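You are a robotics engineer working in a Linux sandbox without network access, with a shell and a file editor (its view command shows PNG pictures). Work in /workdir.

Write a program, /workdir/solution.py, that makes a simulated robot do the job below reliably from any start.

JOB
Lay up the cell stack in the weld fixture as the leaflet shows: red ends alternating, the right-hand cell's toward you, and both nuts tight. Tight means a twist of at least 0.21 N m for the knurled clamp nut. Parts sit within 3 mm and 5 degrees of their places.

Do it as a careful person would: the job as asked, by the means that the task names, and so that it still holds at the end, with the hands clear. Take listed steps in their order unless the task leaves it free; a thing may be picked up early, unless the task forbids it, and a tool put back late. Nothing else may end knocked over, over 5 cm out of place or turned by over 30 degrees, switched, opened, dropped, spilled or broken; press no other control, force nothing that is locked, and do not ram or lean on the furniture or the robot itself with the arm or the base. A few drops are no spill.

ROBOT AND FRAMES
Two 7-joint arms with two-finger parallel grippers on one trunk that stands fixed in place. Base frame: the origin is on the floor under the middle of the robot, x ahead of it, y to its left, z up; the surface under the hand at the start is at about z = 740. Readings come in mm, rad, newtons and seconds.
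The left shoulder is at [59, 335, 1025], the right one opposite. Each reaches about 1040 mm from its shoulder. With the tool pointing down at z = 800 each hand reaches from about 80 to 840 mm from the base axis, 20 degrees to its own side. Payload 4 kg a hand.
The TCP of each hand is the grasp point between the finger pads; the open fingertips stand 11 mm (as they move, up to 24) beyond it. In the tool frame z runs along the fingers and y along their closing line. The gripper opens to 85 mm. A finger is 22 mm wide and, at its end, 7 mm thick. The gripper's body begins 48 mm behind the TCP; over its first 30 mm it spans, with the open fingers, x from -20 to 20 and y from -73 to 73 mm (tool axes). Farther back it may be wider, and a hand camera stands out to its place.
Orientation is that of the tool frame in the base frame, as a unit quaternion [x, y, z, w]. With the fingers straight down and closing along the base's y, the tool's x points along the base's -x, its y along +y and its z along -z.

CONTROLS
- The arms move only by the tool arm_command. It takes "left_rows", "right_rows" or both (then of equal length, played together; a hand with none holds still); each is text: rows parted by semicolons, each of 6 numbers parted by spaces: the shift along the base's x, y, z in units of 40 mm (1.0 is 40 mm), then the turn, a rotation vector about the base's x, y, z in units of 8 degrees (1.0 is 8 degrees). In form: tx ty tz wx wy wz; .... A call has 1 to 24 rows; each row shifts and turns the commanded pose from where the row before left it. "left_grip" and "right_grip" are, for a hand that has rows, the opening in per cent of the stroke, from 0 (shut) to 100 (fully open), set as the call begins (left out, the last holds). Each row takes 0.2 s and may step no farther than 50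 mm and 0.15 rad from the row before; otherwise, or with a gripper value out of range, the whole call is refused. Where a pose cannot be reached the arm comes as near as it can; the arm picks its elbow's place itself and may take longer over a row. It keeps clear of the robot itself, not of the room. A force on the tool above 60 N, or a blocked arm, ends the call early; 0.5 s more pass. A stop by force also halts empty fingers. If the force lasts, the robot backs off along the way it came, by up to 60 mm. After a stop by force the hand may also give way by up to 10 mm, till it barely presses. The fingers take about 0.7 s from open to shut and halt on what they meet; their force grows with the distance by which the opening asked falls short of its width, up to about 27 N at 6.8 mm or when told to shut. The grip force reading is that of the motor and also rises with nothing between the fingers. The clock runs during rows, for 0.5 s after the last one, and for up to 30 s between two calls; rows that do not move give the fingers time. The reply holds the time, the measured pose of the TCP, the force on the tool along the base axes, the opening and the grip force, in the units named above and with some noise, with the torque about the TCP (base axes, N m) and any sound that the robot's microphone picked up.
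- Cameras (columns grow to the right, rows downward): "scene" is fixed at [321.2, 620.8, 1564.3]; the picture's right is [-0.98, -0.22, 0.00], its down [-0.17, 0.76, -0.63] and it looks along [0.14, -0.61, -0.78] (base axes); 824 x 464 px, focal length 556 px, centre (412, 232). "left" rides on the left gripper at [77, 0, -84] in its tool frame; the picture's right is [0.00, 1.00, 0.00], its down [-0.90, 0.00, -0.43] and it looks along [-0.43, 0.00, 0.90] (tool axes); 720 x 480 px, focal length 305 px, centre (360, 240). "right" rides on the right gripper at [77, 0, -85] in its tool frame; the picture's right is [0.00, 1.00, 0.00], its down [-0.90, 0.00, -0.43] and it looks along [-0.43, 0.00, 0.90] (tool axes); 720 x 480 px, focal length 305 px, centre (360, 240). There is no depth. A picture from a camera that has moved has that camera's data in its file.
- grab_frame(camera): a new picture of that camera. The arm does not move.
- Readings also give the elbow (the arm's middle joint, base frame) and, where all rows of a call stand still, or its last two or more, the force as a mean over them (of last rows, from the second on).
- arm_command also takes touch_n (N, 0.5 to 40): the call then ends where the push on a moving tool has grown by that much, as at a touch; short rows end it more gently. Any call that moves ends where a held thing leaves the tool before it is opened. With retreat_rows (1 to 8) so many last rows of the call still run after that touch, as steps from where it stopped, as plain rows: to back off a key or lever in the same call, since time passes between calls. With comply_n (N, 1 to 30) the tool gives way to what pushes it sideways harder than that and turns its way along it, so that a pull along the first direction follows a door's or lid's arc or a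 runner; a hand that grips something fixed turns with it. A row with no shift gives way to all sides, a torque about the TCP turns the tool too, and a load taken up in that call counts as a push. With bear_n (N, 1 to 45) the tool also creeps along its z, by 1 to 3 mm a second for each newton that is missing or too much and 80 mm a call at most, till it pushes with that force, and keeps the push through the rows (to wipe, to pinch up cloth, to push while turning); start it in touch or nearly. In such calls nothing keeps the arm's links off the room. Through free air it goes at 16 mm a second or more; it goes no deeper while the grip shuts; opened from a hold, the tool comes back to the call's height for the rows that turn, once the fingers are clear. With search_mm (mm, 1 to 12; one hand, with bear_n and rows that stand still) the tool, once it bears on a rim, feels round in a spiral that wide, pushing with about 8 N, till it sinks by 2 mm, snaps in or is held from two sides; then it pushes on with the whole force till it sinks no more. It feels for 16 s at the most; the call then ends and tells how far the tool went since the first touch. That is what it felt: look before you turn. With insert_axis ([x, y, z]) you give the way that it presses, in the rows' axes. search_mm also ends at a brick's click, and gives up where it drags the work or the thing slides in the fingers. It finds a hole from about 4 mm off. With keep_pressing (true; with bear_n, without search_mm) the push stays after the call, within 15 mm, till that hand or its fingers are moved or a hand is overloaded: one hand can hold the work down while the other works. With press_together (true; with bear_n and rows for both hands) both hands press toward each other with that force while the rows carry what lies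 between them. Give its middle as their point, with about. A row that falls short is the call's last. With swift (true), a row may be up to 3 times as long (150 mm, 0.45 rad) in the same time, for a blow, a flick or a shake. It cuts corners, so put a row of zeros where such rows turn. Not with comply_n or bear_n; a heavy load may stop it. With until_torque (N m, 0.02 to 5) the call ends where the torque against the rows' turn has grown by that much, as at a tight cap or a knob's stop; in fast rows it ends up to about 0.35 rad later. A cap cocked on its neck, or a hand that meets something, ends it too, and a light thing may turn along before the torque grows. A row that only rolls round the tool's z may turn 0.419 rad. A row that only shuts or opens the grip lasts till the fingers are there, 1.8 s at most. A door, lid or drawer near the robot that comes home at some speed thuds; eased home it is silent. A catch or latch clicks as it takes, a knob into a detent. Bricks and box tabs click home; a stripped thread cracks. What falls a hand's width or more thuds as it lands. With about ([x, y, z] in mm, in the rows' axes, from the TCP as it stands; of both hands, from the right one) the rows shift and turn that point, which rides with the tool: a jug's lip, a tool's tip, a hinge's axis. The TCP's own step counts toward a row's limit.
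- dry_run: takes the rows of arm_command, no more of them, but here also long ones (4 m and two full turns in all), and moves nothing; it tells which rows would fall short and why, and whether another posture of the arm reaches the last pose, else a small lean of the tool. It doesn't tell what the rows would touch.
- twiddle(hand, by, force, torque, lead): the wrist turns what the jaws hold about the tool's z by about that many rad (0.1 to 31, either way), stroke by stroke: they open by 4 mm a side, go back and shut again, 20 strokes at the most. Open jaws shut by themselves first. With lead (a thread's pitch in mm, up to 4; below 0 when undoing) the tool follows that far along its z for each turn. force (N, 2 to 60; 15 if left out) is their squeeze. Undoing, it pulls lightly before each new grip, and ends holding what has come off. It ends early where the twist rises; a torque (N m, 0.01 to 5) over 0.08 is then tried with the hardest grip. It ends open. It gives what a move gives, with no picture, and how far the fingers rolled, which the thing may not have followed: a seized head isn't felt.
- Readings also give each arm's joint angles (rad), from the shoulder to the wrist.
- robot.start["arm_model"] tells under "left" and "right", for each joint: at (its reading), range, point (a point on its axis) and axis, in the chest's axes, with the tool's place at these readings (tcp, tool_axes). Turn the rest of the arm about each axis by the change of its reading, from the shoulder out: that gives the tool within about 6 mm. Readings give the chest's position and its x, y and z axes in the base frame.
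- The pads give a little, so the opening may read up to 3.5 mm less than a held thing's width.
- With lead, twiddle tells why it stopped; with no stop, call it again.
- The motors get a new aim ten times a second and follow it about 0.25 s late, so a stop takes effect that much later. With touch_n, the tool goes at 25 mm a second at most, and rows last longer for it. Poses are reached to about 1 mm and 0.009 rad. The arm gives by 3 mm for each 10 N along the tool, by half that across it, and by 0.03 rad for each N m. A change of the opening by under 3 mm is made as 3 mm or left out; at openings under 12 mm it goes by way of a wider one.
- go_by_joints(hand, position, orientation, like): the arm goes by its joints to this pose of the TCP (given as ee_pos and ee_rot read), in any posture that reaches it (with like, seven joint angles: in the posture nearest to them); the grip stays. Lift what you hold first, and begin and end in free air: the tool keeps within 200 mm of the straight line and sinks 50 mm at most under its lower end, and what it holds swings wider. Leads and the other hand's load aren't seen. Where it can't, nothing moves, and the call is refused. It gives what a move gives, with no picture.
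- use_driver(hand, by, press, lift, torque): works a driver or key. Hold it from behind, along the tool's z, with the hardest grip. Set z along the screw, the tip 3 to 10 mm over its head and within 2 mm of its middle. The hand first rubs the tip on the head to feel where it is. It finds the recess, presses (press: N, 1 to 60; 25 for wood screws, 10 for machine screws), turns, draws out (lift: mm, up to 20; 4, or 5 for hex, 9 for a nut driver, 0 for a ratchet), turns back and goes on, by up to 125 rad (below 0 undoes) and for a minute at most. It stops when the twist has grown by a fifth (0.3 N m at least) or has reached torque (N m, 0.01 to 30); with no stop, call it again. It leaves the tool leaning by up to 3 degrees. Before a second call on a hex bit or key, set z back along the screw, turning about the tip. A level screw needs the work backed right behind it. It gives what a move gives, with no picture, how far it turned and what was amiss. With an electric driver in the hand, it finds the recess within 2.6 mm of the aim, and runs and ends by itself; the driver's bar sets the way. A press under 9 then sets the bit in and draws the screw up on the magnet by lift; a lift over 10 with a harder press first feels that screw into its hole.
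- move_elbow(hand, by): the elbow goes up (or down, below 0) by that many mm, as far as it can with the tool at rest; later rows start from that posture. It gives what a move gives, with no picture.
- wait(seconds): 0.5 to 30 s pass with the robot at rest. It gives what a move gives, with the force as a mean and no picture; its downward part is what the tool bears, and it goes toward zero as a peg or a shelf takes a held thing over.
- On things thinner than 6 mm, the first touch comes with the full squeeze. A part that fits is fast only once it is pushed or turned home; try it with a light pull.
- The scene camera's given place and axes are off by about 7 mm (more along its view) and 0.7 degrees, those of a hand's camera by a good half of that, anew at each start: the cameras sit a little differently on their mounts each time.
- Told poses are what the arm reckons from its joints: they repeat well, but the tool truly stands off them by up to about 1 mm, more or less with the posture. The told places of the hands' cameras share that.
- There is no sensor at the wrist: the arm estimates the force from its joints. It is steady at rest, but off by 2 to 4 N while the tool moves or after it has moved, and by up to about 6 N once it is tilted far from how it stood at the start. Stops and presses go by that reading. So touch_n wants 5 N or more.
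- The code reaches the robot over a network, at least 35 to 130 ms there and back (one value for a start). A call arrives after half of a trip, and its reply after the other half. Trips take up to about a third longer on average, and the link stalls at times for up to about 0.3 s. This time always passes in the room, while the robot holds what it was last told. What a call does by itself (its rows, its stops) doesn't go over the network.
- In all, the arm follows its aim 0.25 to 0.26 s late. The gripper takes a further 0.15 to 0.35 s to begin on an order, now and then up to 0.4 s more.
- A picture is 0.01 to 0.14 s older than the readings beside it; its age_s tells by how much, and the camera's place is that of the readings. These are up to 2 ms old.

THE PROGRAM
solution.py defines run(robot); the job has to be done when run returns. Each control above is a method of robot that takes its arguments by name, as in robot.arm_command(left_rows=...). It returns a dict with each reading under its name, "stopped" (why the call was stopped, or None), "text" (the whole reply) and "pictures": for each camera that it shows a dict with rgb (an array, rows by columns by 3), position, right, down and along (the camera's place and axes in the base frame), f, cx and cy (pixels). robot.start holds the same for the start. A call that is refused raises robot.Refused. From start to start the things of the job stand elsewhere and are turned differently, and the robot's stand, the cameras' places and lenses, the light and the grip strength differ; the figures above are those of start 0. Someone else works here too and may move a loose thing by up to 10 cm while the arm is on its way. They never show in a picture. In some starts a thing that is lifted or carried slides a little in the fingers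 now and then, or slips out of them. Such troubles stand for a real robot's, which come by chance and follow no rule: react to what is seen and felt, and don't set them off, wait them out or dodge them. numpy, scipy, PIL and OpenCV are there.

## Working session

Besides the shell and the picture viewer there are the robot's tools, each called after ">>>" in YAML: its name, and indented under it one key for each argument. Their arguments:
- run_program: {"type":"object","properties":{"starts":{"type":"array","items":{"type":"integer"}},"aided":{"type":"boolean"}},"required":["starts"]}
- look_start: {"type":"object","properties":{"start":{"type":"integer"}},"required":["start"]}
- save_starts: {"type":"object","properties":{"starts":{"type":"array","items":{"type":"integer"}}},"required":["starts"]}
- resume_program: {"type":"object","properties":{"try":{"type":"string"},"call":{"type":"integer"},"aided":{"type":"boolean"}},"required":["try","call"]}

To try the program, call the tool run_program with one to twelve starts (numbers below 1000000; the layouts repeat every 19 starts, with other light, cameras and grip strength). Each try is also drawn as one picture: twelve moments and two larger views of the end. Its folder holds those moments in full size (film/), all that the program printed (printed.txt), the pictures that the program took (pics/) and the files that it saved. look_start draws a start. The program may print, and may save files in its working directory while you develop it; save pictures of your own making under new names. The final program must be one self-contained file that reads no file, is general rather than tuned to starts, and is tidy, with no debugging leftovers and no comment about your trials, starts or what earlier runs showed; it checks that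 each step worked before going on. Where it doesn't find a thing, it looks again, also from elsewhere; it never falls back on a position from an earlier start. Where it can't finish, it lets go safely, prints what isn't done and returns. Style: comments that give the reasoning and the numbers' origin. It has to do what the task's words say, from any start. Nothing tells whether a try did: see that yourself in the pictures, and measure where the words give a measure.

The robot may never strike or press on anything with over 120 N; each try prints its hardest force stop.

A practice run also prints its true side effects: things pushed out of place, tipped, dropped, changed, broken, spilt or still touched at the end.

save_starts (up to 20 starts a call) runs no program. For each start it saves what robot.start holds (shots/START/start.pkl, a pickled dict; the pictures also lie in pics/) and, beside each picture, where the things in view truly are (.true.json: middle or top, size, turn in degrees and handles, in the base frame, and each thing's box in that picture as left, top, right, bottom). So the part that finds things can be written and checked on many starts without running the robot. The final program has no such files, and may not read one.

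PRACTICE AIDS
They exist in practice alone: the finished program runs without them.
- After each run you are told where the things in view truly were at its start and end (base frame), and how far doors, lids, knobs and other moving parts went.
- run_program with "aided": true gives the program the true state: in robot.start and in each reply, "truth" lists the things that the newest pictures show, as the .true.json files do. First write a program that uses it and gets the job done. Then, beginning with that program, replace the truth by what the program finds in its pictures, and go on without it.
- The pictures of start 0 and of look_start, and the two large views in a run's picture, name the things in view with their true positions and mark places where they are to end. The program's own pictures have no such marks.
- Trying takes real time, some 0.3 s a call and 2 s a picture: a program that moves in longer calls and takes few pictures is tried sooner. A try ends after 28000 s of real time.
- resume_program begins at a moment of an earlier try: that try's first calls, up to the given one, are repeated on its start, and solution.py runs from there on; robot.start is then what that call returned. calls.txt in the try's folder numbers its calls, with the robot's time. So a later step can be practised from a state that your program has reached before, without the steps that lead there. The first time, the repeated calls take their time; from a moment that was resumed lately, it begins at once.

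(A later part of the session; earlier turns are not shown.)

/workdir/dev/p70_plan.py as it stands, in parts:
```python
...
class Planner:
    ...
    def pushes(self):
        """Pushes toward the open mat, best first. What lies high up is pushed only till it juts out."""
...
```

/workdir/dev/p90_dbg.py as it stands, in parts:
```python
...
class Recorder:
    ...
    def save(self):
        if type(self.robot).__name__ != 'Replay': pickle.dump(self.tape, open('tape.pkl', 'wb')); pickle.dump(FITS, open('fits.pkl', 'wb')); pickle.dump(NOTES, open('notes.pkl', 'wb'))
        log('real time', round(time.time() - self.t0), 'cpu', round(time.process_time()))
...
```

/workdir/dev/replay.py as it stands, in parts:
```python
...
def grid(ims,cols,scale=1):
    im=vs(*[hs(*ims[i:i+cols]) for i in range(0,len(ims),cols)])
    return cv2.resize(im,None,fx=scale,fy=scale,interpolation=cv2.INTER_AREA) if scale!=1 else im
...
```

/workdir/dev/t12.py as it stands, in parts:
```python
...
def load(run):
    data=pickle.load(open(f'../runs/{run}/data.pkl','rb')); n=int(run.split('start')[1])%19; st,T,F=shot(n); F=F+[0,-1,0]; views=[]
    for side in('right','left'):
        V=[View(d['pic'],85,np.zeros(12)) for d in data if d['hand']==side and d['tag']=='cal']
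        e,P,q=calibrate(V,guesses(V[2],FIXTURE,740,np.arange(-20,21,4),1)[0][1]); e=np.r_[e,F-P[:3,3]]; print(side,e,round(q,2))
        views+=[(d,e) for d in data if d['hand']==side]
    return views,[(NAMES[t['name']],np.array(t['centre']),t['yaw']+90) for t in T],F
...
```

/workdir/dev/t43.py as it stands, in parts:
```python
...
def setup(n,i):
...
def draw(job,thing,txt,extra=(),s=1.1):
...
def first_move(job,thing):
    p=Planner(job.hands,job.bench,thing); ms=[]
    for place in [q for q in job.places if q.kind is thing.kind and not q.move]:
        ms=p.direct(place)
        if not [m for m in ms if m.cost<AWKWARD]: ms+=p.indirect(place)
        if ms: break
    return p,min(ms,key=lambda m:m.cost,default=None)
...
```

```bash
cd /workdir/runs; for s in 30 5 29; do echo == $s; grep -v "  new\|spot\|rack\|^left\|^right\|^chest" 026_start$s/log.txt | cut -c1-230; done
```

```text
== 30
[9 26s] calibrated right [-3.74 -0.33 -0.69  0.21  0.15  0.13  0.57  0.16 -0.11] 0.6696403286934496 (646.31 -13.80 739.97 | -0.01 0.01 0.01)
[27 59s] calibrated left [-2.37 -4.38 -3.49  0.31 -0.23  0.07  0.57 -0.34 -0.38] 0.6027867959612931 (646.77 -15.39 741.66 | -0.07 0.04 0.12)
[38 76s] surveyed 21 []
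[40 113s] at right (300, 330, 900, 0, 0, 20) [ 300.   -330.    900.99   -0.     -0.    -20.  ] [-59.82  13.41 -67.72 132.12  17.59  44.29 140.2 ] turn 21
[42 119s] at right (250, 380, 1000, 0, 0, 170) [ 250. -380. 1000.   -0.    0. -170.] [-94.71 -26.53 -49.62 124.9  -20.91  73.51  64.57] turn 157
[44 126s] at right (300, 200, 950, 0, 0, 0) [ 300. -200.  950.    0.   -0.    0.] [-37.41  15.18 -76.09 121.58  17.3   56.09 132.01] turn 29
[45 130s] at right (520, -100, 900, 0, 0, 0) [520.   100.   900.99  -0.    -0.    -0.  ] [ 26.3   58.38 -46.81  52.31  38.27  81.82 118.6 ] turn 43
[48 142s] at right (700, 330, 900, 0, 0, -20) [ 700.   -330.    900.99    0.     -0.   -340.  ] [   9.8    54.32   26.99   50.19  -22.12   79.81 -149.2 ] turn 340
[50 149s] at right (560, 0, 900, 0, 0, 180) [ 560.      0.    900.99   -0.      0.   -180.  ] [ 28.99  47.21  -9.68  62.4    7.91  71.1  -38.27] turn 214
[50 149s]   UNTWIST right [ 28.99  47.21  -9.68  62.4    7.91  71.1  -38.27] [ 560.      0.    900.99   -0.      0.   -180.  ] 
[52 159s]   untwisted [-21.2   14.73   0.    83.02   0.11  82.28 111.1 ] [ 449.44 -479.61 1079.94   -0.08   -0.08  -90.16]
[52 159s] t: 158.9
[54 163s] at left (300, 330, 900, 0, 0, 20) [300.   330.   900.99   0.    -0.    20.  ] [-30.08   6.02 -31.91 132.81   4.41  42.63 155.1 ] turn 21
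[56 169s] at left (250, 380, 1000, 0, 0, 170) [ 250.  380. 1000.    0.    0.  170.] [-48.99 -13.98 -25.21 125.71  -6.82  66.81  37.18] turn 157
[58 176s] at left (300, 200, 950, 0, 0, 0) [300. 200. 950.   0.  -0.   0.] [ -9.91   5.61 -40.79 122.1    4.53  54.2  147.02] turn 29
[59 180s] at left (520, -100, 900, 0, 0, 0) [ 520.   -100.    900.99    0.     -0.      0.  ] [ 30.83  55.41 -33.12  51.91  27.1   79.3  123.59] turn 43
[62 192s] at left (700, 330, 900, 0, 0, -20) [700.   330.   900.99  -0.    -0.   340.  ] [  15.01   56.38   41.71   50.88  -33.8    82.51 -143.58] turn 340
[64 199s] at left (560, 0, 900, 0, 0, 180) [560.     0.   900.99   0.     0.   180.  ] [ 36.33  46.41   5.9   63.2   -4.3   70.59 -31.  ] turn 214
[64 199s]   UNTWIST left [ 36.33  46.41   5.9   63.2   -4.3   70.59 -31.  ] [560.     0.   900.99   0.     0.   180.  ] 
[66 209s]   untwisted [-22.4   14.73  -1.78  83.02   0.69  82.28 110.52] [ 448.42  481.2  1078.98    0.24    0.08   90.16]
[66 209s] t: 208.7
[68 214s] far [756.52 335.5  949.58  -0.08  -0.24  89.84] 85.0
[69 215s] still [756.52 335.5  949.88  -0.08  -0.24  89.84]
[70 216s] back 30 [726.72 336.   949.98  -0.16  -0.16  89.84]
[71 218s] back 30 [697.52 335.   948.68  -0.24  -0.08  89.84]
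[71 218s] real time 207 cpu 71
== 5
[1 6s]   UNTWIST right [115.68 -31.68  78.78  86.12  31.63  99.12 146.79] [ 419.6  -345.7  1129.8     0.     -0.11    0.  ] 
[3 13s]   untwisted [-19.48  14.5    2.18  83.31  -0.4   82.1  111.9 ] [ 450.1  -480.2  1079.7    -0.16   -0.    -89.84]
[10 26s] calibrated right [-0.8  -0.43  0.94 -0.03 -0.35 -0.04  0.37  0.06  0.42] 0.7321408886726021 (545.75 -164.41 738.89 | -0.05 0.08 0.12)
[28 59s] calibrated left [ 1.19 -3.55 -1.27 -0.11  0.15  0.18  0.63  0.03  0.64] 0.6317829388835 (546.33 -165.03 740.41 | -0.03 0.07 0.06)
[39 77s] surveyed 21 []
[41 114s] at right (300, 330, 900, 0, 0, 20) [ 300.   -330.    900.99   -0.     -0.    -20.  ] [-46.52   8.02 -50.19 132.58   9.28  42.4  149.71] turn 21
[43 120s] at right (250, 380, 1000, 0, 0, 170) [ 250. -380. 1000.   -0.    0. -170.] [-74.89 -17.7  -42.51 124.62 -12.61  69.33  48.13] turn 157
[45 127s] at right (300, 200, 950, 0, 0, 0) [ 300. -200.  950.    0.   -0.    0.] [-28.88   9.   -62.68 121.93  10.03  54.37 140.89] turn 29
[46 131s] at right (520, -100, 900, 0, 0, 0) [520.   100.   900.99  -0.    -0.    -0.  ] [ 28.02  57.01 -41.71  52.43  34.49  80.67 119.81] turn 43
[49 144s] at right (700, 330, 900, 0, 0, -20) [ 700.   -330.    900.99    0.     -0.   -340.  ] [  12.32   55.18   34.21   50.31  -27.9    80.67 -146.68] turn 340
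[51 151s] at right (560, 0, 900, 0, 0, 180) [ 560.      0.    900.99   -0.      0.   -180.  ] [ 32.03  46.81  -2.52  62.4    1.78  70.87 -34.49] turn 214
[51 151s]   UNTWIST right [ 32.03  46.81  -2.52  62.4    1.78  70.87 -34.49] [ 560.      0.    900.99   -0.      0.   -180.  ] 
[53 161s]   untwisted [-22.98  14.61  -2.29  83.19   0.52  82.1  110.81] [ 448.54 -479.38 1079.48    0.     -0.16  -89.84]
[53 161s] t: 161.3
[55 165s] at left (300, 330, 900, 0, 0, 20) [300.   330.   900.99   0.    -0.    20.  ] [-28.3    5.39 -29.91 132.98   4.13  42.23 155.27] turn 21
[57 172s] at left (250, 380, 1000, 0, 0, 170) [ 250.  380. 1000.    0.    0.  170.] [-47.21 -13.41 -24.81 125.19  -5.79  67.09  35.12] turn 157
[59 178s] at left (300, 200, 950, 0, 0, 0) [300. 200. 950.   0.  -0.   0.] [ -8.71   5.21 -39.08 122.33   4.01  53.57 147.42] turn 29
[60 182s] at left (520, -100, 900, 0, 0, 0) [ 520.   -100.    900.99    0.     -0.      0.  ] [ 30.83  54.89 -32.37  52.71  26.59  78.32 123.19] turn 43
[63 195s] at left (700, 330, 900, 0, 0, -20) [700.   330.   900.99  -0.    -0.   340.  ] [  15.13   57.12   43.32   49.9   -35.41   83.42 -143.41] turn 340
[65 202s] at left (560, 0, 900, 0, 0, 180) [560.     0.   900.99   0.     0.   180.  ] [ 37.18  46.98   8.19  62.22  -6.02  71.62 -29.91] turn 214
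[65 202s]   UNTWIST left [ 37.18  46.98   8.19  62.22  -6.02  71.62 -29.91] [560.     0.   900.99   0.     0.   180.  ] 
[67 212s]   untwisted [-21.89  14.61  -0.92  83.08   0.11  82.22 111.1 ] [ 448.08  480.52 1079.61   -0.08   -0.24   90.  ]
[67 212s] t: 212.3
[69 218s] far [754.08 334.82 948.81  -0.08   0.08  90.08] 5.2
[70 218s] still [753.98 334.82 949.11  -0.08   0.08  90.08]
[71 220s] back 30 [724.78 335.02 949.81  -0.08   0.08  90.08]
[72 221s] back 30 [694.38 335.02 949.61  -0.16  -0.    90.08]
[72 221s] real time 201 cpu 66
== 29
[7 16s] calibrated right [ 4.83 -0.7  -1.44 -0.05 -0.16  0.06  0.51 -0.04 -0.92] 0.7097528138890759 (545.86 -65.89 740.45 | -0.06 0.02 -0.03)
[25 49s] calibrated left [ 5.04 -3.06 -4.45 -0.1  -0.31  0.01  0.57 -0.02  0.23] 0.669693243211056 (546.99 -65.51 740.42 | -0.01 -0.01 0.05)
[36 67s] surveyed 21 []
[38 104s] at right (300, 330, 900, 0, 0, 20) [ 300.   -330.    900.99   -0.     -0.    -20.  ] [-62.62  15.18 -72.31 132.3   20.63  44.81 136.02] turn 21
[40 110s] at right (250, 380, 1000, 0, 0, 170) [ 250. -380. 1000.   -0.    0. -170.] [-100.5   -29.79  -50.71  125.02  -23.32   75.92   69.5 ] turn 157
[40 110s]   UNTWIST right [-100.5   -29.79  -50.71  125.02  -23.32   75.92   69.5 ] [ 250. -380. 1000.   -0.    0. -170.] 
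[42 116s]   untwisted [-22.    14.73  -0.92  83.02   0.    82.39 111.21] [ 448.48 -479.88 1079.73    0.16    0.    -89.84]
[43 120s] at right (300, 200, 950, 0, 0, 0) [ 300. -200.  950.    0.   -0.    0.] [  1.09   3.78 -28.42 122.61   2.29  53.8  149.03] turn 29
[44 123s] at right (520, -100, 900, 0, 0, 0) [520.   100.   900.99  -0.    -0.    -0.  ] [ 34.21  53.   -22.92  53.11  18.68  76.89 127.02] turn 43
[47 136s] at right (700, 330, 900, 0, 0, -20) [ 700.   -330.    900.99    0.     -0.   -340.  ] [  17.07   58.5    50.59   50.08  -41.48   85.6  -141.18] turn 340
[49 143s] at right (560, 0, 900, 0, 0, 180) [ 560.      0.    900.99   -0.      0.   -180.  ] [ 42.    47.33  18.91  62.62 -14.21  72.48 -25.1 ] turn 214
[49 143s]   UNTWIST right [ 42.    47.33  18.91  62.62 -14.21  72.48 -25.1 ] [ 560.      0.    900.99   -0.      0.   -180.  ] 
[51 153s]   untwisted [-20.4   14.61   0.97  83.19  -0.17  82.22 111.5 ] [ 448.48 -479.98 1079.33    0.     -0.    -90.  ]
[51 153s] t: 153.4
[53 158s] at left (300, 330, 900, 0, 0, 20) [300.   330.   900.99   0.    -0.    20.  ] [ -8.19   4.7   -8.31 133.38   1.2   42.11 159.11] turn 21
[55 164s] at left (250, 380, 1000, 0, 0, 170) [ 250.  380. 1000.    0.    0.  170.] [-23.61 -12.32  -6.3  125.99  -1.49  66.18  28.02] turn 157
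[57 171s] at left (300, 200, 950, 0, 0, 0) [300. 200. 950.   0.  -0.   0.] [ 10.6    3.61 -18.39 123.01   1.72  53.57 149.83] turn 29
[58 174s] at left (520, -100, 900, 0, 0, 0) [ 520.   -100.    900.99    0.     -0.      0.  ] [ 35.92  52.43 -17.82  53.4   14.73  75.97 129.37] turn 43
[61 187s] at left (700, 330, 900, 0, 0, -20) [700.   330.   900.99  -0.    -0.   340.  ] [  18.62   59.99   56.09   50.71  -46.18   86.8  -138.88] turn 340
[63 195s] at left (560, 0, 900, 0, 0, 180) [560.     0.   900.99   0.     0.   180.  ] [ 44.58  47.9   24.98  63.43 -19.08  72.59 -21.6 ] turn 214
[63 195s]   UNTWIST left [ 44.58  47.9   24.98  63.43 -19.08  72.59 -21.6 ] [560.     0.   900.99   0.     0.   180.  ] 
[65 204s]   untwisted [-20.91  14.73   0.57  83.08  -0.4   82.28 111.5 ] [ 447.99  479.36 1079.98   -0.16   -0.     90.16]
[65 204s] t: 204.5
[67 210s] far [755.79 335.16 949.78   0.16  -0.32  89.92] 85.3
[68 211s] still [755.79 335.26 949.58   0.24  -0.24  89.92]
[69 212s] back 30 [725.29 335.26 950.38   0.32  -0.32  89.92]
[70 213s] back 30 [695.69 335.26 949.78   0.32  -0.32  89.92]
[70 213s] real time 196 cpu 68
```

```bash
cd /workdir/runs; grep -v "not allowed\|  new" 024_start21/log.txt | cut -c1-200 | head -90
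```

```text
[0 0s] spot [(np.float64(0.96), '(645.00 -64.42 740.00 | 0.00 0.00 0.00)'), (np.float64(1.0), '(651.25 -62.55 740.00 | 0.00 0.00 0.00)')]
[7 15s] spot [(np.float64(1.0), '(646.71 -67.38 740.00 | 0.00 0.00 0.01)')]
[7 15s] calibrated right [-3.47 -1.59  0.18  0.22  0.12  0.01  0.52  0.    0.98] 0.6931096940013454 (647.40 -65.71 738.45 | -0.00 0.08 0.06)
[25 47s] spot [(np.float64(1.0), '(649.44 -68.61 740.00 | 0.00 0.00 -0.01)')]
[25 47s] calibrated left [ 0.94 -0.04  1.01  0.11 -0.65 -0.14  0.54 -0.07  0.88] 0.7114719404261617 (648.54 -65.87 740.68 | -0.01 -0.09 0.00)
[36 65s]   rack [(np.float64(2.7), '(44.68 -220.34 0.00 | 0.00 0.00 -0.16)'), (np.float64(1.8), '(44.51 -299.95 0.00 | -0.00 0.00 0.17)'), (np.float64(5.7), '(44.67 -260.29 0.00 | 0.00 0.00 -0.15)')]
[36 65s]   rack [(np.float64(4.5), '(35.07 328.89 -0.00 | 0.00 -0.00 -0.05)'), (np.float64(6.5), '(35.02 270.92 -0.00 | 0.00 -0.00 -0.09)'), (np.float64(4.9), '(34.93 212.83 -0.00 | -0.00 -0.00 -0.11)
[36 65s]   hemmed? bridge busbar [np.float64(4.776791072252809), 99]
[38 98s] STAGE bridge busbar   right cost 5.9 lift side [  0   0  20   0   0 -60] w 29 depth 12.5 lean 18 (786.72 -97.43 738.88 | -0.03 -0.08 55.18) -> (447.40 -65.94 740.00 | 0.00 0.00 0.00)
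[40 103s]   inspect True (-0.49 0.23 0.01 | -0.02 0.00 0.01)
[43 107s]   hover [0.7  0.28] 0.82 (0.01 -0.04 0.07 | -0.03 -0.00 -0.07) (786.29 -97.71 738.96 | -0.08 -0.08 55.12)
[43 107s] TROUBLE the bridge busbar is no longer where it was
[43 107s]   hemmed? bridge busbar [np.float64(9.776770388702165), 99]
[44 107s] STAGE bridge busbar   right cost 10.9 lift side [  0   0  20   0   0 -60] w 29 depth 12.5 lean 18 (786.25 -97.70 738.89 | -0.05 -0.08 55.19) -> (447.40 -65.94 740.00 | 0.00 0.00 0.00)
[47 124s]   inspect True (0.18 0.07 -0.00 | -0.02 -0.00 0.10)
[50 127s]   hover [0.71 0.26] 0.82 (-0.03 -0.05 0.05 | -0.02 -0.00 -0.19) (786.32 -97.56 738.93 | -0.10 -0.08 55.09)
[50 127s] TROUBLE the bridge busbar is no longer where it was
[50 127s]   hemmed? bridge busbar [np.float64(14.77660648812159), 99]
[51 127s] STAGE bridge busbar   right cost 15.9 lift side [  0   0  20   0   0 -60] w 29 depth 12.5 lean 18 (786.30 -97.51 738.88 | -0.07 -0.08 55.28) -> (447.40 -65.94 740.00 | 0.00 0.00 0.00)
[54 146s]   inspect True (0.02 -0.10 -0.00 | -0.02 -0.00 -0.37)
[57 149s]   hover [0.7  0.42] 0.87 (0.01 -0.06 0.07 | -0.03 -0.00 -0.15) (786.44 -97.58 738.96 | -0.13 -0.08 54.76)
[60 154s]   gripped 28.8 22.4 [0.4 0.2 0.1] (-0.12 1.29 -0.95 | 0.08 -0.29 -0.03)
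[65 163s]   held ['0.63', '-0.44', '-0.44', '0.10'] (-0.06 0.12 -9.02 | 0.00 -0.17 -0.00)
[65 163s]   in hand (-0.03 -0.08 0.53 | -0.01 -0.10 -0.01) w 28.8
[65 163s]   TRUTH gauge off [-1.38  0.29  0.18] tilt 0 mine 0.2
[67 167s]   set down (0.21 0.62 -0.77 | -0.28 0.04 0.18) [ 0.8 -0.6  1.8]
[70 170s] middle separator   right cost 0.9 place side [ 0  0 80  0  0  0] w 3 depth 22.0 lean 18 (692.51 -285.66 744.74 | -1.61 -0.05 0.11) -> (647.40 -65.71 754.00 | 0.00 0.00 0.06)
[73 184s]   inspect True (-0.20 0.29 -0.09 | 0.11 -0.01 -0.00)
[76 188s]   hover [0.69 0.64] 1.0 (0.20 -0.33 0.05 | -0.15 -0.04 0.07) (692.51 -285.70 744.70 | -1.65 -0.10 0.19)
[79 192s]   gripped 2.9 18.1 [-0.9  0.7 -0.1] (0.17 -0.03 -0.57 | 0.17 0.05 0.30)
[82 198s] INJECT drop separator 0 5
[83 199s]    !! arm_command None ['heard: thud']
[84 200s] TROUBLE the separator slipped out of the fingers
[93 230s]   sighting separator [682.06 -65.89 740.  ] 0.55 (645.24 6.74 775.68 | 78.61 -15.37 37.27) TRUTH (array([-0.32,  1.73,  0.71]), 101, -180.0)
[95 255s] middle separator RESCUE RELAY left cost 7.4 lift side [-16   2  40 -90   0   0] w 80 depth 6.3 lean 10 (645.24 6.74 775.68 | 78.61 -15.37 37.27) -> (627.07 28.28 953.42 | 47.05 -12.79 -7.23)
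[98 262s]   hover [0.63 0.64 0.73 0.73 0.56] 0.78 (0.01 -0.06 -0.08 | -0.00 0.03 -0.09) (645.22 6.80 775.61 | 78.61 -15.27 37.28)
[100 264s]   way False (-0.31 -0.30 -0.19 | 0.05 -0.11 0.25) [-0.4 -0.4  0.8]
[101 266s]   gripped 80.0 22.8 [-0.2  0.7  1. ] (-0.55 -0.35 -0.18 | -0.08 -0.14 0.17)
[103 270s]   TRUTH lifted off [ 1.3  -0.1   1.05] tilt 101 mine 79.1
[103 270s]   meeting (627.07 28.28 953.42 | 47.07 -12.69 -7.33) place side [ 32   0  80   0   0 180] w 3 depth 18.0 lean 0 [599.71   9.22 983.38 -45.76 -15.65  -8.35] [ 637.22  -36.57 1017.65   45.76 
[105 272s]    !! arm_command stopped in row 5 (left hand): the held thing left the tool; the commanded pose is now the measured one ['heard: thud']
[105 272s] TROUBLE the separator slipped out of the fingers
[114 301s]   sighting separator [667.79 -25.88 740.  ] 0.55 (644.13 -41.56 753.66 | -58.71 -0.04 -98.37) TRUTH (array([0.05, 0.52, 0.57]), 121, 172.0)
[114 301s] TROUBLE the separator could not be taken as it lay
[123 353s]   sighting separator [677.95 -46.52 740.  ] 0.56 (644.17 -41.30 753.44 | -58.48 -0.05 -98.45) TRUTH (array([0.09, 0.3 , 0.65]), 121, 172.0)
[123 353s] TROUBLE the separator could not be taken as it lay
[132 404s]   sighting separator [677.91 -46.3  740.  ] 0.56 (644.13 -41.42 753.16 | 58.43 0.02 81.61) TRUTH (array([0.15, 0.39, 0.91]), 121, 172.0)
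[132 404s] TROUBLE the separator could not be taken as it lay
[141 456s]   sighting separator [677.85 -46.39 740.  ] 0.56 (644.31 -41.42 753.26 | -58.42 0.01 -98.46) TRUTH (array([-0.01,  0.44,  0.79]), 121, 172.0)
[141 456s] TROUBLE the separator could not be taken as it lay
[150 508s]   sighting separator [678.01 -46.44 740.  ] 0.56 (644.28 -41.32 753.40 | -58.48 0.15 -98.51) TRUTH (array([0.  , 0.42, 0.69]), 121, 172.0)
[150 508s] TROUBLE the separator could not be taken as it lay
[159 559s]   sighting separator [678.   -46.42 740.  ] 0.55 (644.40 -41.08 753.63 | 58.35 0.00 81.54) TRUTH (array([-0.09,  0.09,  0.38]), 121, 172.0)
[159 559s] TROUBLE the separator could not be taken as it lay
[168 611s]   sighting separator [678.09 -46.09 740.  ] 0.55 (644.31 -41.39 753.16 | -58.09 0.03 -98.40) TRUTH (array([0.1 , 0.36, 0.7 ]), 121, 172.0)
[168 611s] TROUBLE the separator could not be taken as it lay
[177 663s]   sighting separator [677.9  -46.36 740.  ] 0.56 (644.26 -41.41 753.37 | 58.57 -0.18 81.52) TRUTH (array([-0.01,  0.51,  0.77]), 121, 172.0)
[177 663s] TROUBLE the separator could not be taken as it lay
[186 714s]   sighting separator [678.01 -46.51 740.  ] 0.56 (644.33 -41.36 753.57 | -58.43 0.28 -98.52) TRUTH (array([-0.02,  0.51,  0.49]), 121, 172.0)
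[186 714s] TROUBLE the separator could not be taken as it lay
[188 746s] real time 1111 cpu 463
```

```bash
cd /workdir/dev; cat p40*.py; cat cv.py; sed -n 1,40p t43.py
```

```text
# ---------------------------------------------------------------- pictures

BENCH_Z = 740.0

# The hand camera in the tool frame, as the task gives it.
MOUNT = pose((76.85, 0, -84.55), pitch=-25.48) @ pose(yaw=90)

# Ranges of log(red / green), log(blue / green) and log(brightest / 128), taken from samples
# of each material in pictures whose light is evened out on the green bench mat.
COLOURS = {'bench': ((-0.45, -0.12), (-0.33, -0.04), (-0.8, 0.5)),
           'slate': ((-0.55, -0.05), (0.0, 0.45), (-0.8, 0.8)),
           'cream': ((-0.06, 0.2), (-0.3, 0.08), (0.05, 9)),
           'pale': ((-0.12, 0.18), (-0.2, 0.18), (-0.2, 9)),
           'grey': ((-0.19, 0.18), (-0.18, 0.22), (-0.6, 9)),
           'blue': ((-9, -0.05), (0.2, 9), (-9, 9)),
           'dark': ((-0.15, 0.25), (-0.2, 0.28), (-9, 0.0)),
           'red': ((0.35, 9), (-0.2, 9), (-9, 9)),
           'orange': ((0.28, 9), (-9, -0.3), (-9, 9)),
           'yellow': ((-0.1, 0.32), (-9, -0.25), (-9, 9)),
           'brass': ((-0.08, 0.28), (-1.3, 0.0), (-0.4, 9)),
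           'metal': ((-0.06, 0.85), (-1.3, 0.0), (-0.4, 9))}


class View:
    """One picture of a hand's camera."""

    def __init__(self, picture, width, errors):
        self.f = picture['f']
        self.centre = np.array([picture['cx'], picture['cy']]) - 0.5
        self.told = pose(picture['position'])
        axes = np.transpose([picture['right'], picture['down'], picture['along']])
        self.told[:3, :3] = Rotation.from_matrix(axes).as_matrix()
        self.correct(errors)
        self.image = cv2.GaussianBlur(np.asarray(picture['rgb'], np.float32), (0, 0), 0.7)
        self.size = np.array(self.image.shape[1::-1])
        self.maps = {}
        # The mat is the only green thing; scaling it to one value takes out exposure and cast.
        some = self.image[::4, ::4].reshape(-1, 3)
        mat = some[(some[:, 1] > 1.12 * some[:, 0]) & (some[:, 1] > 1.03 * some[:, 2]) & (some[:, 1] > 40)]
        if len(mat) > 200:
            self.image *= np.float32((100, 128, 108) / np.median(mat, 0))
        self.open = np.ones(self.image.shape[:2], np.uint8)
        for low, high in make_fingers(width).boxes:
            corners = self.project(carry(self.tool, list(itertools.product(*zip(low - 1, high + 1)))))
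            cv2.fillConvexPoly(self.open, cv2.convexHull(np.round(corners).astype(np.int32)), 0)

    def correct(self, errors):
        """Takes in what the told figures are off by: the camera on its mount (6 numbers), the
        fingers (3) and the whole arm (3)."""
        told = shifted(self.told, errors[9:12])
        self.camera, self.tool = told @ nudge(errors[:6]), told @ inv(MOUNT) @ pose(errors[6:9])
        self.back = inv(self.camera)

    def project(self, points):
        seen = carry(self.back, points)
        return self.centre + self.f * seen[..., :2] / np.maximum(seen[..., 2:], 1)

    def rays(self, pixels):
        """For each pixel, the step along its line of sight that goes 1 mm deeper into the picture."""
        return np.c_[(pixels - self.centre) / self.f, np.ones(len(pixels))] @ self.camera[:3, :3].T

    def on_plane(self, pixels, z):
        """Where the rays through these pixels meet a level plane."""
        rays = self.rays(pixels)
        return self.camera[:3, 3] + rays * (z - self.camera[2, 3]) / np.minimum(rays[:, 2:], -1e-3)

    def read(self, image, pixels, margin=0):
        """An image's values at these pixels, 0 outside of it."""
        inside = ((pixels >= margin) & (pixels <= self.size - 1 - margin)).all(-1)
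        index = (np.where(inside[..., None], pixels, 0) + 0.5).astype(np.int32)
        return image[index[..., 1], index[..., 0]] * inside

    def shows(self, points, margin=0):
        """Which points are in the picture and not behind the fingers."""
        return self.read(self.open, self.project(points), margin) > 0

    def looks_down_on(self, points, degrees):
        """Which points are seen at no more than this angle from straight above."""
        ray = self.camera[:3, 3] - points
        return ray[..., 2] > np.linalg.norm(ray, axis=-1) * math.cos(math.radians(degrees))

    def sample(self, pixels):
        pixels = pixels.astype(np.float32)
        return cv2.remap(self.image, pixels[..., 0], pixels[..., 1], cv2.INTER_CUBIC,
                         borderMode=cv2.BORDER_REPLICATE)

    def colour(self, name):
        """How well each pixel beside the fingers fits a colour, from 0 to 255; 'no red' is the
        opposite of 'red'."""
        if not self.maps:
            red, green, blue = cv2.split(np.log(self.image + 4))
            tones = (red - green, blue - green, np.maximum(np.maximum(red, green), blue) - math.log(132))
            for key, ranges in COLOURS.items():
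                inside = [np.minimum(tone - low, high - tone) for tone, (low, high) in zip(tones, ranges)]
                self.maps[key] = np.uint8(255 * np.clip(0.5 + np.minimum.reduce(inside) / 0.08, 0, 1)) * self.open
        if name not in self.maps:
            self.maps[name] = (255 - self.maps[name[3:]]) * self.open
        return self.maps[name]


def colour_match(view, patches, places, turn):
    """How well the picture's colours fit a thing, turned by the pose `turn`, at each of these
    places: a product over its patches, in which one wrong patch leaves a quarter."""
    score = np.ones(len(places))
    for colour, points in patches:
        left = np.flatnonzero(score > 0.4)
        pixels = view.project(places[left, None] + points @ turn[:3, :3].T)
        shown = view.read(view.open, pixels)
        fitting = view.read(view.colour(colour), pixels).sum(1) / 255
        # A patch that is out of sight counts as doubtful, not as wrong.
        score[left] *= (0.004 + (fitting + 0.003) / (shown.sum(1) + 0.01)) ** 0.25
    return score


def colour_at(view, kind, T, alone=False):
    """The same at one pose; alone: whatever lies round the thing."""
    patches = [patch for patch in kind.patches if not (alone and patch[0].startswith(('no ', 'bench')))]
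    return colour_match(view, patches, T[None, :3, 3], T)[0]


def guesses(view, kind, z, yaws, most):
    """The likeliest upright poses of a thing with its foot at height z, by colour alone: each
    pixel of its first colour is taken for its first point, at each of the turns."""
    colour, anchor = kind.patches[0][0], kind.patches[0][1][0]
    radius = max(np.abs(points[:, :2]).max() for _, points in kind.patches)
    grain = 4.0 if kind.count == 1 and radius > 115 else 2.0
    rows, columns = np.nonzero(view.colour(colour) > 100)
    spots = view.on_plane(np.c_[columns, rows], z + anchor[2])
    spots = spots[view.looks_down_on(spots, 65 if grain > 2 else 52)]
    spots = spots[np.unique(np.round(spots[:, :2] / grain) @ (1, 1e4), return_index=True)[1]]
    places, scores = [], []
    for yaw in yaws:
        places.append(spots - carry(pose(yaw=yaw), anchor))
        scores.append(colour_match(view, kind.patches, places[-1], pose(yaw=yaw)))
    places, scores, turns = np.concatenate(places), np.concatenate(scores), np.repeat(yaws, len(spots))
    found = []
    while len(found) < most and scores.max(initial=0) > 0.45:
        best = scores.argmax()
        off, turn = np.linalg.norm(places - places[best], axis=1), wrap(turns - turns[best], kind.period or 360)
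        # Colours fit over a range of poses; its middle is the best guess.
        weight = np.exp((scores - scores[best]) / 0.02) * (off < 6 * grain) * (np.abs(turn) < 40)
        weight /= weight.sum()
        found.append((scores[best], pose(weight @ places, turns[best] + weight @ turn)))
        scores[off < 8 * grain] = 0
    return found
# python3 cv.py run cols scale call... : pictures taken at (or just before) these calls of my log
from replay import *
import sys
run=sys.argv[1]; A,S=all_views(run); ims=[]
for c in map(int,sys.argv[4:]):
    n=max(k for k in A if A[k][4]<=c); v=get_view(A,n); im=np.ascontiguousarray(np.clip(v.image,0,255).astype(np.uint8)[::-1,::-1]); cv2.putText(im,'%d %s'%(A[n][4],A[n][0]),(5,20),0,.7,(255,255,0),2); ims.append(im)
save('../v/m.png',grid(ims,int(sys.argv[2]),float(sys.argv[3])))
# planner coverage on simulated falls
from t40 import *
from fall import scene
import warnings; warnings.simplefilter('ignore')
RUNS=['022_start%d'%s for s in (0,9,14,15,16,17)]
def setup(n,i):
    job=job_of(RUNS[i%6]); F=job.fixture.pose; st,(kind,A),place=scene(n); T=pickle.load(open(f'/workdir/v/falls{n}.pkl','rb'))[i]
    b=job.bench; b.things=[t for t in b.things if t.kind not in (*SHEETS,CELL)]
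    for j,(k,P) in enumerate(st[3:]):
        b.things.append(Thing(k,F@P,j>=n))
        if j<n: job.places[j].move=True
    if kind in SHEETS and T[2,2]<0: T=T@pose((0,0,kind.height),roll=180)
    thing=Thing(kind,F@T)
    b.things=[t for t in b.things if t.kind in (*SHEETS,CELL,FIXTURE,*RACKS,LEAFLET) or gap(solids([(t.kind,t.pose)]),solids([(kind,thing.pose)]))>0]+[thing]
    return job,thing
def draw(job,thing,txt,extra=(),s=1.1):
    F=inv(job.fixture.pose); c=carry(F,thing.middle); c[2]=30; im=np.full((250,330,3),255,np.uint8); V=pose(yaw=20,pitch=-55)[:3,:3]
    V=np.array([[-.25,-.97,0],[-.75,.2,-.63],[.61,-.16,-.78]]); faces=[]
    col={SEPARATOR:(230,200,60),PLATE:(170,170,180),CELL:(40,90,200),FIXTURE:(120,150,170)}
    for k,P,cc in [(t.kind,t.pose,(255,60,60) if t is thing else col.get(t.kind,(90,90,90))) for t in job.bench.things if t.kind is not LEAFLET]+list(extra):
        for m,ax,h in zip(*solids([(k,F@P)])):
            for i in range(3):
                for sg in(-1,1):
                    nn=ax[i]*sg
                    if nn@V[2]>=0: continue
                    j,l=(i+1)%3,(i+2)%3; nj,nl=int(h[j]/8)+1,int(h[l]/8)+1
                    for a in range(nj):
                        for b in range(nl):
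                            q=np.array([m+nn*h[i]+ax[j]*h[j]*(2*(a+u)/nj-1)+ax[l]*h[l]*(2*(b+w)/nl-1) for u,w in((0,0),(1,0),(1,1),(0,1))]); q=(q-c)@V.T
                            if np.abs(q[0,:2]).max()<190: faces.append((q[:,2].mean(),q[:,:2]*s+(165,135),tuple(int(x*(.6+.4*abs(nn@unit((.3,.5,.8))))) for x in cc)))
    for _,q,cc in sorted(faces,key=lambda f:-f[0]): cv2.fillConvexPoly(im,np.round(q).astype(np.int32),cc)
    cv2.putText(im,txt,(3,14),0,.45,(0,0,0),1); return im
def first_move(job,thing):
    p=Planner(job.hands,job.bench,thing); ms=[]
    for place in [q for q in job.places if q.kind is thing.kind and not q.move]:
        ms=p.direct(place)
        if not [m for m in ms if m.cost<AWKWARD]: ms+=p.indirect(place)
        if ms: break
    return p,min(ms,key=lambda m:m.cost,default=None)
if __name__=='__main__':
```

```bash
cd /workdir/dev; python3 cv.py 024_start21 3 0.7 40 43 57 98 103 114
```

```text
(no output)
```

View /workdir/v/m.png

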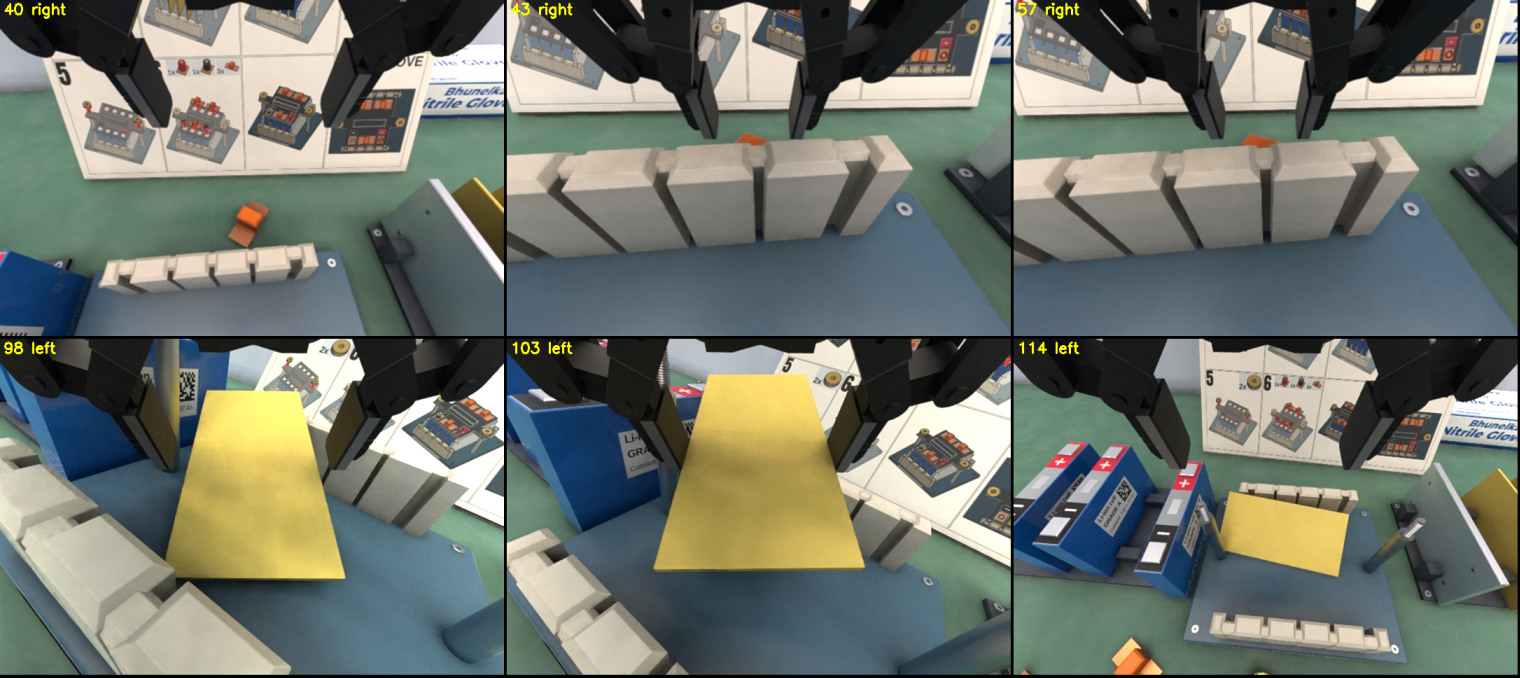

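```bash
cd /workdir/dev; sed -n 40,80p t43.py; cat fall.py | head -60; ls ../v/*.pkl; cat t50.py; cat t40.py
```

```text
if __name__=='__main__':
    res={}
    for n in map(int,sys.argv[1:]):
        for i in range(40):
            job,thing=setup(n,i); p,m=first_move(job,thing)
            res[n,i]='none' if m is None and not p.picks else 'picks only' if m is None else 'relay' if m.relay else 'direct' if m.place else m.grasp.use
        import collections; print(n,dict(collections.Counter(v for k,v in res.items() if k[0]==n)),flush=True)
        pickle.dump({k:v for k,v in res.items() if k[0]==n},open(f'/workdir/v/cover{n}.pkl','wb'))
# rough rigid-body drops of one box among my measured shapes -> plausible fallen poses (fixture frame, z from the mat)
from lib import *
import sys
def scene(n):
    """what stands when the n-th thing (0..8) is carried: list of (kind, pose), and from/to"""
    P=[p for s in make_steps() for p in s]; sr=pose((45.6,-260.2,0)); cr=pose((35.4,270,0))
    src=[(SEPARATOR,sr@pose((0,y,5))) for y in (40,0,-40)]+[(PLATE,sr@pose((0,y,5))) for y in (80,-80)]+[(CELL,cr@pose((0,y,5))) for y in (-87,-29,29,87)]
    return [(FIXTURE,np.eye(4)),(RACKS[0],sr),(RACKS[1],cr)]+[(p.kind,p.pose) for p in P[:n]]+src[n+1:],src[n],P[n]
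def drops(n,N,seed=0):
    rng=np.random.default_rng(seed); st,(kind,A),place=scene(n); c,ax,h=solids(st); lo,hi=bounds((c,ax,h)); c=(lo+hi)/2; h=(hi-lo)/2
    H=(kind.boxes[0][1]-kind.boxes[0][0])/2
    def edge_pts(c,h,step,top=False):
        out=[]
        for i in range(3):
            j,k=(i+1)%3,(i+2)%3
            for sj in(-1,1):
                for sk in(-1,1):
                    t=np.linspace(-h[i],h[i],2+int(2*h[i]/step)); p=np.zeros((len(t),3)); p[:,i]=t; p[:,j]=sj*h[j]; p[:,k]=sk*h[k]; out.append(p[p[:,2]>-h[2]+.01] if top else p)
        return np.unique(np.concatenate(out),axis=0)+c
    Pm=edge_pts(0,H,7).astype(np.float32); S=np.concatenate([edge_pts(a,b,9,True) for a,b in zip(c,h)]); S=S[S[:,2]>4]
    S=S[~(np.abs(S[:,None]-c)<h-.1).all(2).any(1)].astype(np.float32)
    # start: anywhere along lift, carry and the descent
    x=np.zeros((N,3)); v=np.zeros((N,3)); R=np.zeros((N,3,3))
    for i in range(N):
        u=rng.uniform(); turn=rng.choice([0,0,0,180,-180]) if kind is not CELL else rng.choice([0,180])
        a,b=A[:3,3],place.pose[:3,3]
        if u<.25: p=np.r_[a[:2],rng.uniform(20,150)]; yaw=0; v[i,2]=100
        elif u<.85: s=rng.uniform(); p=np.r_[a[:2]+(b-a)[:2]*s,150]; yaw=turn*s; v[i,:2]=unit((b-a)[:2])*(160 if not turn else 70)
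        else: p=np.r_[b[:2],rng.uniform(75 if kind is not CELL else 105,150)]; yaw=0
        x[i]=p+H[2]*Z+rng.normal(0,(4,1.5,0)); R[i]=pose(yaw=yaw+rng.normal(0,1),pitch=rng.normal(0,4),roll=rng.normal(0,1.5))[:3,:3]
    w=rng.normal(0,.5,(N,3)); Iinv=3/np.array([H[1]**2+H[2]**2,H[0]**2+H[2]**2,H[0]**2+H[1]**2]); dt=1e-3; mu=rng.uniform(.35,.8,N)
    c32,h32=c.astype(np.float32),h.astype(np.float32); act=np.arange(N); calm=np.zeros(N)
    for step in range(2500):
        act=np.flatnonzero(calm<120)
        if not len(act): break
        v[act,2]=np.maximum(v[act,2]-9810*dt,-1200)
        Ra,xa=R[act].astype(np.float32),x[act].astype(np.float32); pts=Pm@Ra.transpose(0,2,1)+xa[:,None]; B,Pp,Nn,D=[],[],[],[]
        i,j=np.nonzero(pts[...,2]<0); B.append(i); Pp.append(pts[i,j]); Nn.append(np.tile(Z,(len(i),1))); D.append(-pts[i,j,2])
        l,u=pts.min(1),pts.max(1); bi,bk=np.nonzero(((l[:,None]<hi)&(u[:,None]>lo)).all(2))
        if len(bi):
            d=pts[bi]-c32[bk,None]; pen=h32[bk,None]-np.abs(d); m,j=np.nonzero((pen>0).all(2)); pen=pen[m,j]; d=d[m,j]; pen[d[:,2]<0,2]=99; k=pen.argmin(1); r=np.arange(len(m))
            B.append(bi[m]); Pp.append(pts[bi[m],j]); Nn.append(np.eye(3)[k]*np.sign(d[r,k])[:,None]); D.append(pen[r,k])
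        d=(S[None]-xa[:,None])@Ra; pen=H.astype(np.float32)-np.abs(d); i,j=np.nonzero((pen>0).all(2)); pen=pen[i,j]; d=d[i,j]; k=pen.argmin(1); r=np.arange(len(i))
        B.append(i); Pp.append(S[j]); Nn.append(-Ra[i,:,k]*np.sign(d[r,k])[:,None]); D.append(pen[r,k])
        B,Pp,Nn,D=map(np.concatenate,(B,Pp,Nn,D)); B=act[B]
        if len(B):
            r=Pp-x[B]; Iw=(R*Iinv)@R.transpose(0,2,1); cnt=np.bincount(B,minlength=N)[B]; rn=np.cross(r,Nn); kn=(1+np.einsum('ci,cij,cj->c',rn,Iw[B],rn))*cnt; kt=(1+(r**2).sum(1)*Iinv.max()*.6)*cnt
            ln=np.zeros(len(B)); lt=np.zeros((len(B),3)); bias=np.minimum(np.maximum(D-.1,0)*.15/dt,60)
            for it in range(10):
                vp=v[B]+np.cross(w[B],r); vn=(vp*Nn).sum(1); new=np.maximum(ln+1.6*(bias-vn)/kn,0); nt=lt-1.6*(vp-vn[:,None]*Nn)/kt[:,None]
                nt*=np.minimum(1,mu[B]*new/(np.linalg.norm(nt,axis=1)+1e-9))[:,None]; J=(new-ln)[:,None]*Nn+nt-lt; ln,lt=new,nt; M=np.cross(r,J)
                v+=np.stack([np.bincount(B,J[:,q],N) for q in range(3)],1); w+=np.einsum('nij,nj->ni',Iw,np.stack([np.bincount(B,M[:,q],N) for q in range(3)],1))
        x[act]+=v[act]*dt; R[act]=Rotation.from_rotvec(w[act]*dt).as_matrix()@R[act]
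        calm=np.where((np.linalg.norm(v,axis=1)<12)&(np.linalg.norm(w,axis=1)<.12),calm+1,0)
    out=np.tile(np.eye(4),(N,1,1)); out[:,:3,:3]=R; out[:,:3,3]=x
    return out@pose((0,0,-H[2]))
if __name__=='__main__':
    for n in map(int,sys.argv[1:]):
        t=time.time(); T=drops(n,40,n); pickle.dump(T,open(f'/workdir/v/falls{n}.pkl','wb')); print(n,round(time.time()-t),'s',sorted(round(tilt_of(P)) for P in T))
../v/cover0.pkl
../v/cover1.pkl
../v/cover2.pkl
../v/cover3.pkl
../v/cover4.pkl
../v/cover5.pkl
../v/cover6.pkl
../v/cover7.pkl
../v/cover8.pkl
../v/falls0.pkl
../v/falls1.pkl
../v/falls2.pkl
../v/falls3.pkl
../v/falls4.pkl
../v/falls5.pkl
../v/falls6.pkl
../v/falls7.pkl
../v/falls8.pkl
from t43 import *
for run,T in (('023_start9',pose((652.51,-51.62,753.86),-66.26,-0.06,56)),('023_start9',pose((644.24,-28.73,754.04),-67.58,0,56.56)),('023_start15',pose((438.46,94.14,753.84),-115.57,0,-55.52))):
    job=job_of(run,50); th=Thing(SEPARATOR,T); job.bench.things.append(th); m=report(job,th)
    p=Planner(job.hands,job.bench,th)
    for (h,g),c in sorted(p.picks.items(),key=lambda k:k[1])[:6]: print('  ',h.side,round(c,1),gshow(g),round(g.span,1),h.numbers(T@g.pick))
    for h in job.hands:
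        for y in(-63,63):
          for yaw in (230,250,270):
            W=h.overlooking(carry(job.fixture.pose,(0,y,190)),140,yaw*h.sign,48); print(h.side,yaw,(h.numbers(W)-np.r_[job.fixture.pose[:3,3],0,0,0]).round(),round(h.slack(W)),round(h.turn_left(W)),end=' | ')
          print()
# offline planner test on fallen poses
from replay import *
import sys
def job_of(run,snap=None):
    S=pickle.load(open(f'/workdir/runs/{run}/snaps.pkl','rb')); s=S[min(k for k in S if k>=(snap or 0))]
    class R: start=pickle.load(open(f'/workdir/runs/{run}/tape.pkl','rb'))[0][2]
    job=Job(R); restore(job,s); return job
def rest_on_floor(kind,T,z=740): return shifted(T,(z-bounds(solids([(kind,T)]))[0][:,2].min())*Z)
def report(job,thing,tag=''):
    t=time.time(); p=Planner(job.hands,job.bench,thing); place=next(q for q in job.places if q.kind is thing.kind and not q.move); t1=time.time()
    d=p.direct(place); i=p.indirect(place); m=min(d+i,key=lambda m:m.cost,default=None)
    print(tag,thing.kind.name[:9],show(inv(job.fixture.pose)@thing.pose@pose((0,0,thing.kind.height/2))),'picks',len(p.picks),'direct',len(d),'ind',len(i),'t %.1f %.1f'%(t1-t,time.time()-t1),
          '' if m is None else ('%s %.1f %s %s'%(m.hand.side,m.cost,'relay' if m.relay else 'direct' if m.place else 'stage',gshow(m.grasp))))
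    return m
if __name__=='__main__':
    job=job_of('020_start4'); F=job.fixture.pose; rng=np.random.default_rng(1)
    for t in job.bench.things: print(t.kind.name,show(inv(F)@t.pose))
    for kind,rests in ((SEPARATOR,[pose(roll=90)]),(PLATE,[pose(roll=90)]),(CELL,[pose(roll=90)]),(NUT,[pose(roll=90)]),(RED_LUG,[pose(roll=100),pose(pitch=101)]),(BRIDGE,[pose(pitch=90),pose(roll=180),pose(roll=133)])):
        thing=job.bench.loose(kind)[0]; old=thing.pose
        for rest in rests:
          for n in range(4):
            for _ in range(500):
                T=rest_on_floor(kind,F@pose((rng.uniform(-200,50),rng.uniform(-300,300),0),rng.uniform(0,360))@rest@pose((0,0,-kind.height/2)))
                if gap(solids([(kind,T)]),solids(job.bench.others(thing)))>10: break
            thing.pose=T; report(job,thing)
        thing.pose=old
```

```bash
cd /workdir/dev; cat > t43b.py <<'E'
from t43 import *
import collections
res={}
for n in map(int,sys.argv[1:]):
    for i in range(40):
        job,thing=setup(n,i); p,m=first_move(job,thing)
        r='none' if m is None and not p.picks else 'picks only' if m is None else 'relay' if m.relay else 'direct' if m.place else m.grasp.use
        if m is None: r+=' +push' if p.pushes() else ' STUCK'
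        res[n,i]=r
    print(n,dict(collections.Counter(v for k,v in res.items() if k[0]==n)),flush=True)
    pickle.dump({k:v for k,v in res.items() if k[0]==n},open(f'/workdir/v/cover{n}.pkl','wb'))
E
(timeout 570 python3 t43b.py 0 2 4 > /tmp/c1.txt 2>&1 &) ; timeout 570 python3 t43b.py 1 3 5 7 > /tmp/c2.txt 2>&1; cat /tmp/c1.txt /tmp/c2.txt
```

```text
0 {'direct': 23, 'relay': 17}
2 {'relay': 8, 'direct': 32}
4 {'direct': 30, 'relay': 10}
1 {'direct': 27, 'none +push': 3, 'relay': 9, 'none STUCK': 1}
3 {'relay': 6, 'direct': 34}
5 {'picks only +push': 9, 'raise': 6, 'direct': 15, 'lift': 2, 'relay': 1, 'none +push': 5, 'none STUCK': 2}
```

```bash
cd /workdir/dev; cat > t54.py <<'E'
from t43 import *
ims=[]
for n in map(int,sys.argv[1:]):
    for (n,i),r in pickle.load(open(f'/workdir/v/cover{n}.pkl','rb')).items():
        if 'push' in r or 'STUCK' in r:
            job,thing=setup(n,i); ims.append(draw(job,thing,'%d %d %s'%(n,i,r)))
while len(ims)%5: ims.append(ims[0]*0)
save('../v/m.png',grid(ims,5))
E
python3 t54.py 1 5
```

```text
(no output)
```

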